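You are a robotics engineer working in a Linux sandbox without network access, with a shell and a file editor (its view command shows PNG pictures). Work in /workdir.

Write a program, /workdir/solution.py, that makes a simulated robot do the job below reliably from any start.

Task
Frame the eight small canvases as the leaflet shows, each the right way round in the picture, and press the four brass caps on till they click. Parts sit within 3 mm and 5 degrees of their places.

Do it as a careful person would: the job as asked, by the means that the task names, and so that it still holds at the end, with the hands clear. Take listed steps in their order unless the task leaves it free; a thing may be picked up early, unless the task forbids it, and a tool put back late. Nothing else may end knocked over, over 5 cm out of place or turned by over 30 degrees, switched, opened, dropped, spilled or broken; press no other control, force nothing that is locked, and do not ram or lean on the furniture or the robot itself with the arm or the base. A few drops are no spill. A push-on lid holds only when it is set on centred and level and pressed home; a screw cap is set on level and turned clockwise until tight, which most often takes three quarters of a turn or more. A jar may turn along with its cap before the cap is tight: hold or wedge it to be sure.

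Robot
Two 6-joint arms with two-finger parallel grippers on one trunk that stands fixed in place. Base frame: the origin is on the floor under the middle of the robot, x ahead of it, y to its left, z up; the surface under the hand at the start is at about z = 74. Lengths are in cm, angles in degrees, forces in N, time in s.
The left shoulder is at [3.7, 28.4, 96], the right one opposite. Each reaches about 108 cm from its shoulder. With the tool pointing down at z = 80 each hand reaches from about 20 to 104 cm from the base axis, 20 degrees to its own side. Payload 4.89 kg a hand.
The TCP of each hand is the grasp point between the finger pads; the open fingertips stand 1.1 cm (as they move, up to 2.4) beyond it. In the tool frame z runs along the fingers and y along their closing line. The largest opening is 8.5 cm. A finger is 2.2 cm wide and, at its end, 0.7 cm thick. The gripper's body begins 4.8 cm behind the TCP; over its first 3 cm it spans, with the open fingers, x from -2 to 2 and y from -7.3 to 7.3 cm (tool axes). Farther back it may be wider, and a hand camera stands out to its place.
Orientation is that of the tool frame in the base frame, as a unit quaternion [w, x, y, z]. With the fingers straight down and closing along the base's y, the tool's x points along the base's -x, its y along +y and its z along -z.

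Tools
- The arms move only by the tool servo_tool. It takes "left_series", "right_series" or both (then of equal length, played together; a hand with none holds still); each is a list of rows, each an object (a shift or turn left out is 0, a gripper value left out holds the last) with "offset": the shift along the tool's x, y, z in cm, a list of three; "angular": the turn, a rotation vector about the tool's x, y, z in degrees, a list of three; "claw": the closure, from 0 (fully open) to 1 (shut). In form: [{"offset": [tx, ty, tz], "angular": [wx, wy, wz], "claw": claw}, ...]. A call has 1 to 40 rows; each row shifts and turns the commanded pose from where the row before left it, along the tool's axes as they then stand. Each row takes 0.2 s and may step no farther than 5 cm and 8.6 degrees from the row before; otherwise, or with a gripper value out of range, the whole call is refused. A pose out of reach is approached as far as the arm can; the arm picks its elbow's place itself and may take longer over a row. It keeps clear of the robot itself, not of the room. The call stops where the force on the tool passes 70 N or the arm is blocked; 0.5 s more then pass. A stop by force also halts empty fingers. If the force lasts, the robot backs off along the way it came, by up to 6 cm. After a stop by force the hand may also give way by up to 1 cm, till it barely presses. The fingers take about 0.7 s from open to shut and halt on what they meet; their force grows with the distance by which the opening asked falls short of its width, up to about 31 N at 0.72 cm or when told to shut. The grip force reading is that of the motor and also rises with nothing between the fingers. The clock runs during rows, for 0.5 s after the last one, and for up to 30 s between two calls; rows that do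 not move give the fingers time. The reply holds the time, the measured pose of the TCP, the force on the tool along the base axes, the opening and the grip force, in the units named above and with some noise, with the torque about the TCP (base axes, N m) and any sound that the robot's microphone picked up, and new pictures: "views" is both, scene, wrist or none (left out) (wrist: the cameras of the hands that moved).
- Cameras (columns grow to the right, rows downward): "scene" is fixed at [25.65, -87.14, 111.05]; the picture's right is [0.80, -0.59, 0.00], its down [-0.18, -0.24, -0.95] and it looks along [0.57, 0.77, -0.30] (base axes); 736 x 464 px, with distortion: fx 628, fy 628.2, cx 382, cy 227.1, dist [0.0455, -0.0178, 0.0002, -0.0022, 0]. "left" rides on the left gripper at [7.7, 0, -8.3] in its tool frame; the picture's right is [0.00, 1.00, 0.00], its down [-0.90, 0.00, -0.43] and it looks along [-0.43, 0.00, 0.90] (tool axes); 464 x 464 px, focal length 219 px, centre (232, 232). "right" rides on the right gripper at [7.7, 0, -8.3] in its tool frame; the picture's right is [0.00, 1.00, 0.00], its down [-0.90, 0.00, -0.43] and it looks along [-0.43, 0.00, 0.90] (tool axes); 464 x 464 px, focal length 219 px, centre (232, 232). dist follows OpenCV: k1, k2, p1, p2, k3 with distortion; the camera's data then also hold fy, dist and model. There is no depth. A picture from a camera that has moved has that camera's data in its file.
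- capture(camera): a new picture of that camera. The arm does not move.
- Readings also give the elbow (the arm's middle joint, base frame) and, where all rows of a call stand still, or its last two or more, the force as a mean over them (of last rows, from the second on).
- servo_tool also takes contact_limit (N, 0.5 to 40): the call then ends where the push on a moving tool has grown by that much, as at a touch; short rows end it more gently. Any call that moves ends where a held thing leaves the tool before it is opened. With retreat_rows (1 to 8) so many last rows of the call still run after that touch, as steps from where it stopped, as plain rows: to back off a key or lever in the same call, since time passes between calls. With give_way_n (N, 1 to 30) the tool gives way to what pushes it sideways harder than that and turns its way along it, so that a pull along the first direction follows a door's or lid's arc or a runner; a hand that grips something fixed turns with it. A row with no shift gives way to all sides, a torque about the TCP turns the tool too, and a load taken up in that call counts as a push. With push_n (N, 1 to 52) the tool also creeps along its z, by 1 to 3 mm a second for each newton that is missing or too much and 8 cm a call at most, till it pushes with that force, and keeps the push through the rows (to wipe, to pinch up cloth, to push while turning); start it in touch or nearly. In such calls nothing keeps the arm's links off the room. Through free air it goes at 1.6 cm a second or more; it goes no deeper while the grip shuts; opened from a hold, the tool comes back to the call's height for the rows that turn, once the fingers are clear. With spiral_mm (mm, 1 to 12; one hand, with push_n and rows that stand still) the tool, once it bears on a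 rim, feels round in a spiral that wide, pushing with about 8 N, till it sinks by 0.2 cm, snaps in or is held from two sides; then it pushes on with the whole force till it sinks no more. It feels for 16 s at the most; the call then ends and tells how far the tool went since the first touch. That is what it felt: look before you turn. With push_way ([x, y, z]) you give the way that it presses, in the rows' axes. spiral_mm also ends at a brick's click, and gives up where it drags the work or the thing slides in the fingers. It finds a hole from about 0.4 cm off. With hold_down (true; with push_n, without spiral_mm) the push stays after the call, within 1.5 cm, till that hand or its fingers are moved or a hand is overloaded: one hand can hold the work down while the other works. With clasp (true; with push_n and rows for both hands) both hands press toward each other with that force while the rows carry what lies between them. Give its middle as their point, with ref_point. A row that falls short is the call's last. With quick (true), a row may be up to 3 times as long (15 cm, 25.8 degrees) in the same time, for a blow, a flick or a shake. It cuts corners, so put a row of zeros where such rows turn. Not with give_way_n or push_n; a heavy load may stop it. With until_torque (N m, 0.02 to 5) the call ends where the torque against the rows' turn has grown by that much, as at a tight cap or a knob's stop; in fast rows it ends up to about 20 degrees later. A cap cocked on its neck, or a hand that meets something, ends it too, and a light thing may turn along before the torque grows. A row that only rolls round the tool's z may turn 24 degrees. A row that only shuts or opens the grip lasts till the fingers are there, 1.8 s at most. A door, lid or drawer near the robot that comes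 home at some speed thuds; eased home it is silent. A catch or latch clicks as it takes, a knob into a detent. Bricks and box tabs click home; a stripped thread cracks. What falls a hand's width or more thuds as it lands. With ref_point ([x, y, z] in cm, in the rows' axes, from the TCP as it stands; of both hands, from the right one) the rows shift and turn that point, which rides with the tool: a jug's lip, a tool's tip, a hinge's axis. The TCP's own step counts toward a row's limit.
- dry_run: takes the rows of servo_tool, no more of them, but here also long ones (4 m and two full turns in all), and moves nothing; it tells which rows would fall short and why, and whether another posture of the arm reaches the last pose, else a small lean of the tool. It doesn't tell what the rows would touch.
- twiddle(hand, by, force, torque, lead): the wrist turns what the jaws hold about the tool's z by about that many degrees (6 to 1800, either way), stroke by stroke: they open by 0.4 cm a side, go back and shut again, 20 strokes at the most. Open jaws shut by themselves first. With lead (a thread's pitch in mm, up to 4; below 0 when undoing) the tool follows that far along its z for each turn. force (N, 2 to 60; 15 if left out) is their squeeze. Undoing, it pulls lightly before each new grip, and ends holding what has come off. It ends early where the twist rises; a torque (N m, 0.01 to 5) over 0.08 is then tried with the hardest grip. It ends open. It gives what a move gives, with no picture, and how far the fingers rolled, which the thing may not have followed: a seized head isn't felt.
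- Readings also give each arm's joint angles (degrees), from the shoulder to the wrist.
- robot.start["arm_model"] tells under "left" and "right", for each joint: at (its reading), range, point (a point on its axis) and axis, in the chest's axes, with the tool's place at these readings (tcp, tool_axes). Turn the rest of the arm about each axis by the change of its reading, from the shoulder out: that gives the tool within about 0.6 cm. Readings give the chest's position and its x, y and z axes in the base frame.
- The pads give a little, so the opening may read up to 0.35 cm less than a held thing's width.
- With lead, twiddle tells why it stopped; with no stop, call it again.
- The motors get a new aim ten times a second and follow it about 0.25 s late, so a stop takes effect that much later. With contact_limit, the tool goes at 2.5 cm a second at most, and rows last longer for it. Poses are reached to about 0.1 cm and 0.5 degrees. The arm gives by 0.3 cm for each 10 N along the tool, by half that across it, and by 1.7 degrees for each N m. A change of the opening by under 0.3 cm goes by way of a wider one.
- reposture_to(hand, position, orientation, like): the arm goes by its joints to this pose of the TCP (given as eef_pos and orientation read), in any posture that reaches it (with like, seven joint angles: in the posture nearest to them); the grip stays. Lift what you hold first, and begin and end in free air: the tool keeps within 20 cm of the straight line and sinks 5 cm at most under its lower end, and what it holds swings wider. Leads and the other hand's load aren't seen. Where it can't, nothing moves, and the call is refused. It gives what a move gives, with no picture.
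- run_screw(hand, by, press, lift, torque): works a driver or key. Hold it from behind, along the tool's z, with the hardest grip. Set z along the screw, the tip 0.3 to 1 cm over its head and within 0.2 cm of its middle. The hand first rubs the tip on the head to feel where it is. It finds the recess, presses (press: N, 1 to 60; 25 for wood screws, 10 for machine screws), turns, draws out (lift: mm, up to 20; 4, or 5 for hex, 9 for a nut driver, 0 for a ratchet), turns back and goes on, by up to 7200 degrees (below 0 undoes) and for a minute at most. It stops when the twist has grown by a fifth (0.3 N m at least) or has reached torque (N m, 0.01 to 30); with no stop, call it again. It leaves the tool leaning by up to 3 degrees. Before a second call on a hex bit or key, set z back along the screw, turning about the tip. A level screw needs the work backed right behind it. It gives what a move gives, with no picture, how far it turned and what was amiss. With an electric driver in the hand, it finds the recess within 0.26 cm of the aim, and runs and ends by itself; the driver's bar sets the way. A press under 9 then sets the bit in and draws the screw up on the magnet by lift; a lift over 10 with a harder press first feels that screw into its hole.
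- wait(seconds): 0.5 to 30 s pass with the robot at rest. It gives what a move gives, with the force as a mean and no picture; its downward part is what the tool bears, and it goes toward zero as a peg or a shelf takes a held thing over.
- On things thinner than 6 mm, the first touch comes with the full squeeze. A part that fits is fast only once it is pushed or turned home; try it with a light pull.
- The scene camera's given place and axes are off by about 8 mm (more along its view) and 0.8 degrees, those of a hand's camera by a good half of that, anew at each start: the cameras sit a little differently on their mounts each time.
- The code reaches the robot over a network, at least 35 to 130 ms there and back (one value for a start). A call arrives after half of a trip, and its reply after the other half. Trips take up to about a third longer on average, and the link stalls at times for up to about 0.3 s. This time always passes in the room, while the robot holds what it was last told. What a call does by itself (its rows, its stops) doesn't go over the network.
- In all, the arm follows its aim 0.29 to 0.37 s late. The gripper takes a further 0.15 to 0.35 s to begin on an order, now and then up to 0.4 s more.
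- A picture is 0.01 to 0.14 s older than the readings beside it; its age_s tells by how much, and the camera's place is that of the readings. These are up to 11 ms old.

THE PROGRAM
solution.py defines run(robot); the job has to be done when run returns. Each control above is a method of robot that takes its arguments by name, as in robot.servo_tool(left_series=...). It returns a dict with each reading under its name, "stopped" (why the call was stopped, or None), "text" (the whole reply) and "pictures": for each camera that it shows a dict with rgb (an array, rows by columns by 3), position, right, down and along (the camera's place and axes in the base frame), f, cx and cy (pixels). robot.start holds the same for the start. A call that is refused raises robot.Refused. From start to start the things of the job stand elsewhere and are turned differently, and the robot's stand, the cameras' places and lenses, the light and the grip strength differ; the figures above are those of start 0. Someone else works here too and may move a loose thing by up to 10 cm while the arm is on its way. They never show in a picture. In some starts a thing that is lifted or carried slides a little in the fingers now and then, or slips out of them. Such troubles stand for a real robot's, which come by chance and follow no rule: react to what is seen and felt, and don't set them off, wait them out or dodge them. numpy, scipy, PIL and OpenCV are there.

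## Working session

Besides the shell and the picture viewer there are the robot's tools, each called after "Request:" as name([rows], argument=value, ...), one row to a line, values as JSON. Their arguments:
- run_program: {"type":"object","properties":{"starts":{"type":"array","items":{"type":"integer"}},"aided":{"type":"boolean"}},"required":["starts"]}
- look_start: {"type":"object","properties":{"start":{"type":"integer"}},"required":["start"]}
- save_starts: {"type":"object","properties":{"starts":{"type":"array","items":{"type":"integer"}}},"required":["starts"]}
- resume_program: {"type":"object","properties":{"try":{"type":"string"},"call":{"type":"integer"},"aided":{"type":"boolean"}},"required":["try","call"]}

Start 0 reads:
t: 0.0
left_eef_pos: [57.52, 19.62, 102.04]
left_orientation: [0.0, 0.0, 1.0, 0.0]
left_wrist_force: [-0.8, 0.6, 0.1]
left_torque: [0.0, -0.01, -0.01]
left_finger_gap: 8.53
left_grip_force: 0.1
left_joint angles: [9.7, 9.6, 0.0, 97.7, 107.4, 90.0, 9.7]
left_elbow: [12.9, 40.23, 137.72]
right_eef_pos: [66.54, -25.02, 105.27]
right_orientation: [0.0, 0.0, 1.0, 0.0]
right_wrist_force: [-0.6, 0.5, -0.4]
right_torque: [-0.01, 0.0, 0.01]
right_finger_gap: 8.52
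right_grip_force: 0.0
right_joint angles: [3.4, 17.6, 0.0, 82.7, 100.3, 90.0, 3.4]
right_elbow: [18.66, -40.72, 136.32]
chest position: [0.01, 0.0, 96.0]
chest axes: [[1.0, 0.0, 0.0], [0.0, 1.0, 0.0], [0.0, 0.0, 1.0]]
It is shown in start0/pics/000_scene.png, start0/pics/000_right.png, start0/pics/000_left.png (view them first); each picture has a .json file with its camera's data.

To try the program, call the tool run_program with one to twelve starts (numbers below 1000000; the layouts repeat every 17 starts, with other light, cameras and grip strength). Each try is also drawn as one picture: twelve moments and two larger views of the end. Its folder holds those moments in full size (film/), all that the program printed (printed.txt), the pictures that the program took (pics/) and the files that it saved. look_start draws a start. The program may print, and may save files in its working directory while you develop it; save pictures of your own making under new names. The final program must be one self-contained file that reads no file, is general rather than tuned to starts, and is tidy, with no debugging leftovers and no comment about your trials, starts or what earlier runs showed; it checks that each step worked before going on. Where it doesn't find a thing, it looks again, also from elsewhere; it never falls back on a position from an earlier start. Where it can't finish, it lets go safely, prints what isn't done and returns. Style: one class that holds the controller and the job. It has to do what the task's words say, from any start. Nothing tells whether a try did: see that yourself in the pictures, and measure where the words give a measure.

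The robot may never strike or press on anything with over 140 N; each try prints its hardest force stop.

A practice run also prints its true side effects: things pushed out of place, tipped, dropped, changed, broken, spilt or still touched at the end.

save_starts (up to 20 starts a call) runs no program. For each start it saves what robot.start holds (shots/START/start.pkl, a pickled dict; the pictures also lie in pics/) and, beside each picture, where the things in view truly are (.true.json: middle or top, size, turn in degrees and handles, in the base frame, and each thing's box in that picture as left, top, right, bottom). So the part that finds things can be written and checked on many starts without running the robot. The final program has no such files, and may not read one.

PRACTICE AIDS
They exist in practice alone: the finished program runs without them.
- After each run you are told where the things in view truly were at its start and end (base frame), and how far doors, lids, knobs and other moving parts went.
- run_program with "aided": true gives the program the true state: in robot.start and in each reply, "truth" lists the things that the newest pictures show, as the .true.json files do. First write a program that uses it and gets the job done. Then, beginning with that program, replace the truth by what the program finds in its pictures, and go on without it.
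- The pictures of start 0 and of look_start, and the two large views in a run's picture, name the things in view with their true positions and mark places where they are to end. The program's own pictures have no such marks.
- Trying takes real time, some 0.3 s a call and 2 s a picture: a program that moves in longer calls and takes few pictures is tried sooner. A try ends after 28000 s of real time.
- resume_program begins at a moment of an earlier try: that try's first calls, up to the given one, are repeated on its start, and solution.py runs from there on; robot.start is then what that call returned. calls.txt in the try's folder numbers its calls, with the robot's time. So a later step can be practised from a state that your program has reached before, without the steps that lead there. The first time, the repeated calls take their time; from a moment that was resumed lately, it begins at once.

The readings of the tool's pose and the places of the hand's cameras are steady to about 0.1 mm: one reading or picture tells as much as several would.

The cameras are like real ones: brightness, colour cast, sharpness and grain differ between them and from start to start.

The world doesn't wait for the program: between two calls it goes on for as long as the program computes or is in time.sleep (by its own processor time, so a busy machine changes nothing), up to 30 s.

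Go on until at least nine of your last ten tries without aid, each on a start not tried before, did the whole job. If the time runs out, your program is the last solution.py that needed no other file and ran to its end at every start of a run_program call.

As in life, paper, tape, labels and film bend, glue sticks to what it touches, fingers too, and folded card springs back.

```bash
cd /workdir; ls -laR . | head -50; cat start0/pics/*.json; nproc; free -g; python3 -V; pip list 2>/dev/null
```

```text
.:
total 16
drwxr-xr-x  4 agent agent 4096 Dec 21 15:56 .
drwxr-xr-x 22 root  root  4096 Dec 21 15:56 ..
drwxr-xr-x  2 agent agent 4096 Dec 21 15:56 pics
drwxr-xr-x  3 agent agent 4096 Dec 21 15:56 start0

./pics:
total 8
drwxr-xr-x 2 agent agent 4096 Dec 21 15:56 .
drwxr-xr-x 4 agent agent 4096 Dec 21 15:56 ..

./start0:
total 12
drwxr-xr-x 3 agent agent 4096 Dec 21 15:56 .
drwxr-xr-x 4 agent agent 4096 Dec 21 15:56 ..
drwxr-xr-x 2 agent agent 4096 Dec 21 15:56 pics

./start0/pics:
total 1080
drwxr-xr-x 2 agent agent   4096 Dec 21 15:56 .
drwxr-xr-x 3 agent agent   4096 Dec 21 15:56 ..
-rw-r--r-- 1 agent agent    194 Jan  1  1970 000_left.json
-rw-r--r-- 1 agent agent 332356 Jan  1  1970 000_left.png
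-rw-r--r-- 1 agent agent    194 Jan  1  1970 000_right.json
-rw-r--r-- 1 agent agent 275808 Jan  1  1970 000_right.png
-rw-r--r-- 1 agent agent    276 Jan  1  1970 000_scene.json
-rw-r--r-- 1 agent agent 469270 Jan  1  1970 000_scene.png
{"position": [49.82, 19.66, 110.29], "right": [0.0008, 1.0, 0.0001], "down": [0.9022, -0.0009, 0.4313], "along": [0.4313, -0.0002, -0.9022], "f": 218.8, "cx": 232.0, "cy": 232.0, "age_s": 0.096}{"position": [58.92, -25.11, 113.48], "right": [0.0009, 1.0, 0.0008], "down": [0.9024, -0.0013, 0.4309], "along": [0.4309, 0.0004, -0.9024], "f": 218.8, "cx": 232.0, "cy": 232.0, "age_s": 0.112}{"position": [25.65, -87.14, 111.05], "right": [0.8042, -0.5943, 0.0], "down": [-0.1789, -0.2421, -0.9536], "along": [0.5668, 0.7669, -0.3011], "f": 628.0, "cx": 382.0, "cy": 227.1, "fy": 628.2, "dist": [0.0455, -0.0178, 0.0002, -0.0022, 0], "model": "radial", "age_s": 0.116}2
               total        used        free      shared  buff/cache   available
Mem:               3           0           3           0           0           3
Swap:              0           0           0
Python 3.13.15
```

View /workdir/start0/pics/000_scene.png

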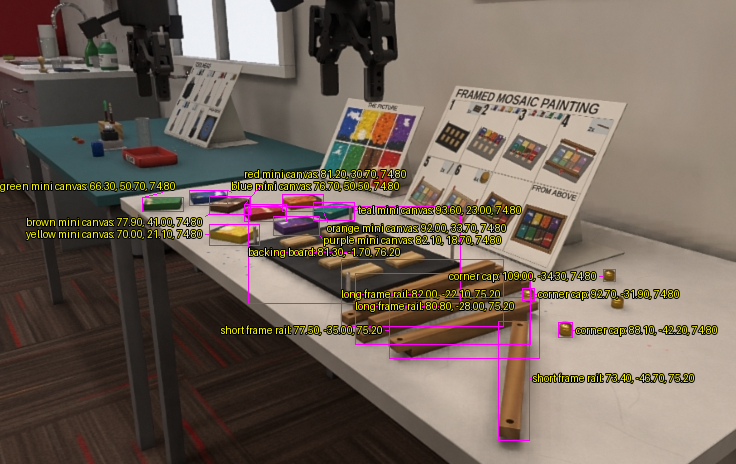

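View /workdir/start0/pics/000_right.png

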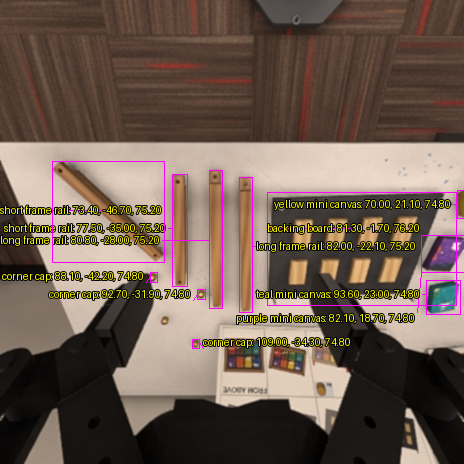

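View /workdir/start0/pics/000_left.png

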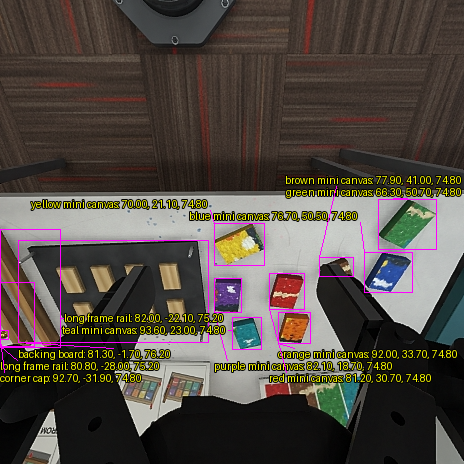

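Request:
save_starts(starts=[0,1,2,3,4,5,6,7,8,9,10,11,12,13,14,15,16])

```text
shots/0: start.pkl, pics/000_scene.true.json, pics/000_right.true.json, pics/000_left.true.json
shots/1: start.pkl, pics/000_scene.true.json, pics/000_right.true.json, pics/000_left.true.json
shots/2: start.pkl, pics/000_scene.true.json, pics/000_right.true.json, pics/000_left.true.json
shots/3: start.pkl, pics/000_scene.true.json, pics/000_right.true.json, pics/000_left.true.json
shots/4: start.pkl, pics/000_scene.true.json, pics/000_right.true.json, pics/000_left.true.json
shots/5: start.pkl, pics/000_scene.true.json, pics/000_right.true.json, pics/000_left.true.json
shots/6: start.pkl, pics/000_scene.true.json, pics/000_right.true.json, pics/000_left.true.json
shots/7: start.pkl, pics/000_scene.true.json, pics/000_right.true.json, pics/000_left.true.json
shots/8: start.pkl, pics/000_scene.true.json, pics/000_right.true.json, pics/000_left.true.json
shots/9: start.pkl, pics/000_scene.true.json, pics/000_right.true.json, pics/000_left.true.json
shots/10: start.pkl, pics/000_scene.true.json, pics/000_right.true.json, pics/000_left.true.json
shots/11: start.pkl, pics/000_scene.true.json, pics/000_right.true.json, pics/000_left.true.json
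shots/12: start.pkl, pics/000_scene.true.json, pics/000_right.true.json, pics/000_left.true.json
shots/13: start.pkl, pics/000_scene.true.json, pics/000_right.true.json, pics/000_left.true.json
shots/14: start.pkl, pics/000_scene.true.json, pics/000_right.true.json, pics/000_left.true.json
shots/15: start.pkl, pics/000_scene.true.json, pics/000_right.true.json, pics/000_left.true.json
shots/16: start.pkl, pics/000_scene.true.json, pics/000_right.true.json, pics/000_left.true.json
```

```bash
cd /workdir; python3 -c "
import numpy, scipy, PIL, cv2; print(numpy.__version__, scipy.__version__, PIL.__version__, cv2.__version__)"; python3 -c "import matplotlib; print(matplotlib.__version__)"; which gcc g++ cc
```

```text
2.3.5 1.16.1 12.3.0 4.12.0Traceback (most recent call last):
  File "<string>", line 1, in <module>
    import matplotlib; print(matplotlib.__version__)
    ^^^^^^^^^^^^^^^^^
ModuleNotFoundError: No module named 'matplotlib'
which: no gcc in (/usr/local/sbin:/usr/local/bin:/usr/sbin:/usr/bin:/sbin:/bin)
which: no g++ in (/usr/local/sbin:/usr/local/bin:/usr/sbin:/usr/bin:/sbin:/bin)
which: no cc in (/usr/local/sbin:/usr/local/bin:/usr/sbin:/usr/bin:/sbin:/bin)
```

```bash
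cd /workdir; ls shots/0 shots/0/pics; cat shots/0/pics/000_scene.true.json; echo; python3 -c "
import pickle
d=pickle.load(open('shots/0/start.pkl','rb'))
for k,v in d.items():
    if k=='pictures':
        for c,p in v.items(): print(c,{a:(b if a!='rgb' else b.shape) for a,b in p.items()})
    else: print(k,v)
"
```

```text
shots/0:
pics
start.pkl

shots/0/pics:
000_left.json
000_left.png
000_left.true.json
000_right.json
000_right.png
000_right.true.json
000_scene.json
000_scene.png
000_scene.true.json
{"time_s": 0.0, "things": [{"name": "backing board", "centre": [81.3, -1.7, 76.2], "size": [30.9, 23.1, 4.4], "yaw": -88.0, "tilt": 0, "foot_top_z": [74.0, 78.4], "box": [248, 206, 460, 303]}, {"name": "blue mini canvas", "centre": [76.7, 50.5, 74.8], "size": [5.1, 7.6, 1.6], "yaw": -102.0, "tilt": 0, "foot_top_z": [74.0, 75.6], "box": [189, 190, 227, 205]}, {"name": "yellow mini canvas", "centre": [70.0, 21.1, 74.8], "size": [5.1, 7.6, 1.6], "yaw": -154.0, "tilt": 0, "foot_top_z": [74.0, 75.6], "box": [209, 224, 259, 245]}, {"name": "orange mini canvas", "centre": [92.0, 33.7, 74.8], "size": [5.1, 7.6, 1.6], "yaw": 83.0, "tilt": 0, "foot_top_z": [74.0, 75.6], "box": [282, 194, 323, 211]}, {"name": "purple mini canvas", "centre": [82.1, 18.7, 74.8], "size": [5.1, 7.6, 1.6], "yaw": 86.0, "tilt": 0, "foot_top_z": [74.0, 75.6], "box": [273, 216, 319, 235]}, {"name": "teal mini canvas", "centre": [93.6, 23.0, 74.8], "size": [5.1, 7.6, 1.6], "yaw": -74.0, "tilt": 0, "foot_top_z": [74.0, 75.6], "box": [313, 202, 354, 220]}, {"name": "green mini canvas", "centre": [66.3, 50.7, 74.8], "size": [5.1, 7.6, 1.6], "yaw": -116.0, "tilt": 0, "foot_top_z": [74.0, 75.6], "box": [142, 197, 183, 211]}, {"name": "brown mini canvas", "centre": [77.9, 41.0, 74.8], "size": [5.1, 7.6, 1.6], "yaw":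 -63.0, "tilt": 0, "foot_top_z": [74.0, 75.6], "box": [209, 196, 250, 214]}, {"name": "red mini canvas", "centre": [81.2, 30.7, 74.8], "size": [5.1, 7.6, 1.6], "yaw": -99.0, "tilt": 0, "foot_top_z": [74.0, 75.6], "box": [244, 204, 286, 221]}, {"name": "long frame rail", "centre": [82.0, -22.1, 75.2], "size": [30.9, 2.0, 2.4], "yaw": 2.0, "tilt": 0, "foot_top_z": [74.0, 76.4], "box": [341, 259, 503, 326]}, {"name": "long frame rail", "centre": [80.8, -28.0, 75.2], "size": [30.9, 2.0, 2.4], "yaw": -1.0, "tilt": 0, "foot_top_z": [74.0, 76.4], "box": [355, 273, 530, 344]}, {"name": "short frame rail", "centre": [77.5, -35.0, 75.2], "size": [23.1, 2.0, 2.4], "yaw": -5.0, "tilt": 0, "foot_top_z": [74.0, 76.4], "box": [389, 297, 539, 358]}, {"name": "short frame rail", "centre": [73.4, -46.7, 75.2], "size": [23.1, 2.0, 2.4], "yaw": -141.0, "tilt": 0, "foot_top_z": [74.0, 76.4], "box": [498, 321, 529, 440]}, {"name": "corner cap", "centre": [92.7, -31.9, 74.8], "size": [1.7, 1.7, 1.6], "yaw": -74.0, "tilt": 0, "foot_top_z": [74.0, 75.6], "box": [522, 288, 534, 300]}, {"name": "corner cap", "centre": [88.1, -42.2, 74.8], "size": [1.7, 1.7, 1.6], "yaw": -53.0, "tilt": 0, "foot_top_z": [74.0, 75.6], "box": [558, 322, 572, 337]}, {"name": "corner cap", "centre": [109.0, -34.3, 74.8], "size": [1.7, 1.7, 1.6], "yaw": 73.0, "tilt": 0, "foot_top_z": [74.0, 75.6], "box": [603, 269, 615, 281]}]}
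stopped None
text t: 0.0
left_eef_pos: [57.52, 19.62, 102.04]
left_orientation: [0.0, 0.0, 1.0, 0.0]
left_wrist_force: [-0.8, 0.6, 0.1]
left_torque: [0.0, -0.01, -0.01]
left_finger_gap: 8.53
left_grip_force: 0.1
left_joint angles: [9.7, 9.6, 0.0, 97.7, 107.4, 90.0, 9.7]
left_elbow: [12.9, 40.23, 137.72]
right_eef_pos: [66.54, -25.02, 105.27]
right_orientation: [0.0, 0.0, 1.0, 0.0]
right_wrist_force: [-0.6, 0.5, -0.4]
right_torque: [-0.01, 0.0, 0.01]
right_finger_gap: 8.52
right_grip_force: 0.0
right_joint angles: [3.4, 17.6, 0.0, 82.7, 100.3, 90.0, 3.4]
right_elbow: [18.66, -40.72, 136.32]
chest position: [0.01, 0.0, 96.0]
chest axes: [[1.0, 0.0, 0.0], [0.0, 1.0, 0.0], [0.0, 0.0, 1.0]]
t 0.0
left_eef_pos [57.52, 19.62, 102.04]
left_orientation [0.0, 0.0, 1.0, 0.0]
left_wrist_force [-0.8, 0.6, 0.1]
left_torque [0.0, -0.01, -0.01]
left_finger_gap 8.53
left_grip_force 0.1
left_joint angles [9.7, 9.6, 0.0, 97.7, 107.4, 90.0, 9.7]
left_elbow [12.9, 40.23, 137.72]
right_eef_pos [66.54, -25.02, 105.27]
right_orientation [0.0, 0.0, 1.0, 0.0]
right_wrist_force [-0.6, 0.5, -0.4]
right_torque [-0.01, 0.0, 0.01]
right_finger_gap 8.52
right_grip_force 0.0
right_joint angles [3.4, 17.6, 0.0, 82.7, 100.3, 90.0, 3.4]
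right_elbow [18.66, -40.72, 136.32]
chest position [0.01, 0.0, 96.0]
chest axes [[1.0, 0.0, 0.0], [0.0, 1.0, 0.0], [0.0, 0.0, 1.0]]
scene {'position': array([ 25.65, -87.14, 111.05]), 'right': array([ 0.8042, -0.5943,  0.    ]), 'down': array([-0.1789, -0.2421, -0.9536]), 'along': array([ 0.5668,  0.7669, -0.3011]), 'f': 628.0, 'cx': 382.0, 'cy': 227.1, 'fy': 628.2, 'dist': array([ 0.0455, -0.0178,  0.0002, -0.0022,  0.    ]), 'model': 'radial', 'age_s': 0.116, 'rgb': (464, 736, 3)}
right {'position': array([ 58.92, -25.11, 113.48]), 'right': array([9.e-04, 1.e+00, 8.e-04]), 'down': array([ 0.9024, -0.0013,  0.4309]), 'along': array([ 4.309e-01,  4.000e-04, -9.024e-01]), 'f': 218.8, 'cx': 232.0, 'cy': 232.0, 'age_s': 0.112, 'rgb': (464, 464, 3)}
left {'position': array([ 49.82,  19.66, 110.29]), 'right': array([8.e-04, 1.e+00, 1.e-04]), 'down': array([ 9.022e-01, -9.000e-04,  4.313e-01]), 'along': array([ 4.313e-01, -2.000e-04, -9.022e-01]), 'f': 218.8, 'cx': 232.0, 'cy': 232.0, 'age_s': 0.096, 'rgb': (464, 464, 3)}
arm_model {'left': {'at': [9.67, 9.64, 0.0, 97.69, 107.36, 89.98, 9.68], 'range': [[-170.0, 170.0], [-95.0, 112.0], [0.0, 0.0], [2.0, 164.0], [-66.0, 273.0], [-170.0, 170.0], [-175.0, 175.0]], 'point': [[6.0, 42.0, 0.0], [3.68, 28.4, 0.0], [3.68, 28.4, 0.0], [12.9, 40.11, 41.9], [49.79, 33.83, 30.22], [47.65, 21.31, 30.22], [57.52, 19.62, 20.22]], 'axis': [[0.0, 0.0, -1.0], [0.168, 0.9858, 0.0], [0.0, 0.0, 0.0], [0.168, 0.9858, 0.0], [-0.168, -0.9858, 0.0], [0.9858, -0.168, 0.0004], [-0.0004, 0.0004, 1.0]], 'slides': [False, False, False, False, False, False, False], 'tcp': [57.52, 19.62, 6.02], 'tool_axes': [[-1.0, -0.0002, -0.0004], [-0.0002, 1.0, -0.0004], [0.0004, -0.0004, -1.0]]}, 'right': {'at': [3.37, 17.62, 0.0, 82.71, 100.33, 90.0, 3.36], 'range': [[-170.0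, 170.0], [-95.0, 112.0], [0.0, 0.0], [2.0, 164.0], [-66.0, 273.0], [-170.0, 170.0], [-175.0, 175.0]], 'point': [[6.0, -42.0, 0.0], [5.19, -28.22, 0.0], [5.19, -28.22, 0.0], [18.8, -40.55, 40.51], [57.3, -38.28, 33.48], [56.55, -25.6, 33.48], [66.54, -25.02, 23.48]], 'axis': [[0.0, 0.0, 1.0], [-0.0587, 0.9983, 0.0], [0.0, 0.0, 0.0], [-0.0587, 0.9983, 0.0], [0.0587, -0.9983, 0.0], [-0.9983, -0.0587, 0.0], [0.0, 0.0, -1.0]], 'slides': [False, False, False, False, False, False, False], 'tcp': [66.54, -25.02, 9.27], 'tool_axes': [[-1.0, -0.0001, 0.0], [-0.0001, 1.0, 0.0], [0.0, 0.0, -1.0]]}}
```

```bash
cd /workdir; mkdir -p v; python3 -c "
import cv2,numpy as np
im=cv2.imread('shots/0/pics/000_scene.png')
cv2.imwrite('v/a.png',cv2.resize(im[70:290,310:640],None,fx=4,fy=4,interpolation=cv2.INTER_CUBIC))
cv2.imwrite('v/b.png',cv2.resize(im[180:460,130:640],None,fx=3,fy=3,interpolation=cv2.INTER_CUBIC))
for k in range(0,17,6):
  ims=[cv2.imread(f'shots/{i}/pics/000_scene.png') for i in range(k,min(k+6,17))]
  ims=[cv2.resize(i,(736,464)) for i in ims]
  while len(ims)<6: ims.append(ims[0]*0)
  cv2.imwrite(f'v/s{k}.png',np.vstack([np.hstack(ims[j:j+2]) for j in (0,2,4)]))
"
```

```text
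(no output)
```

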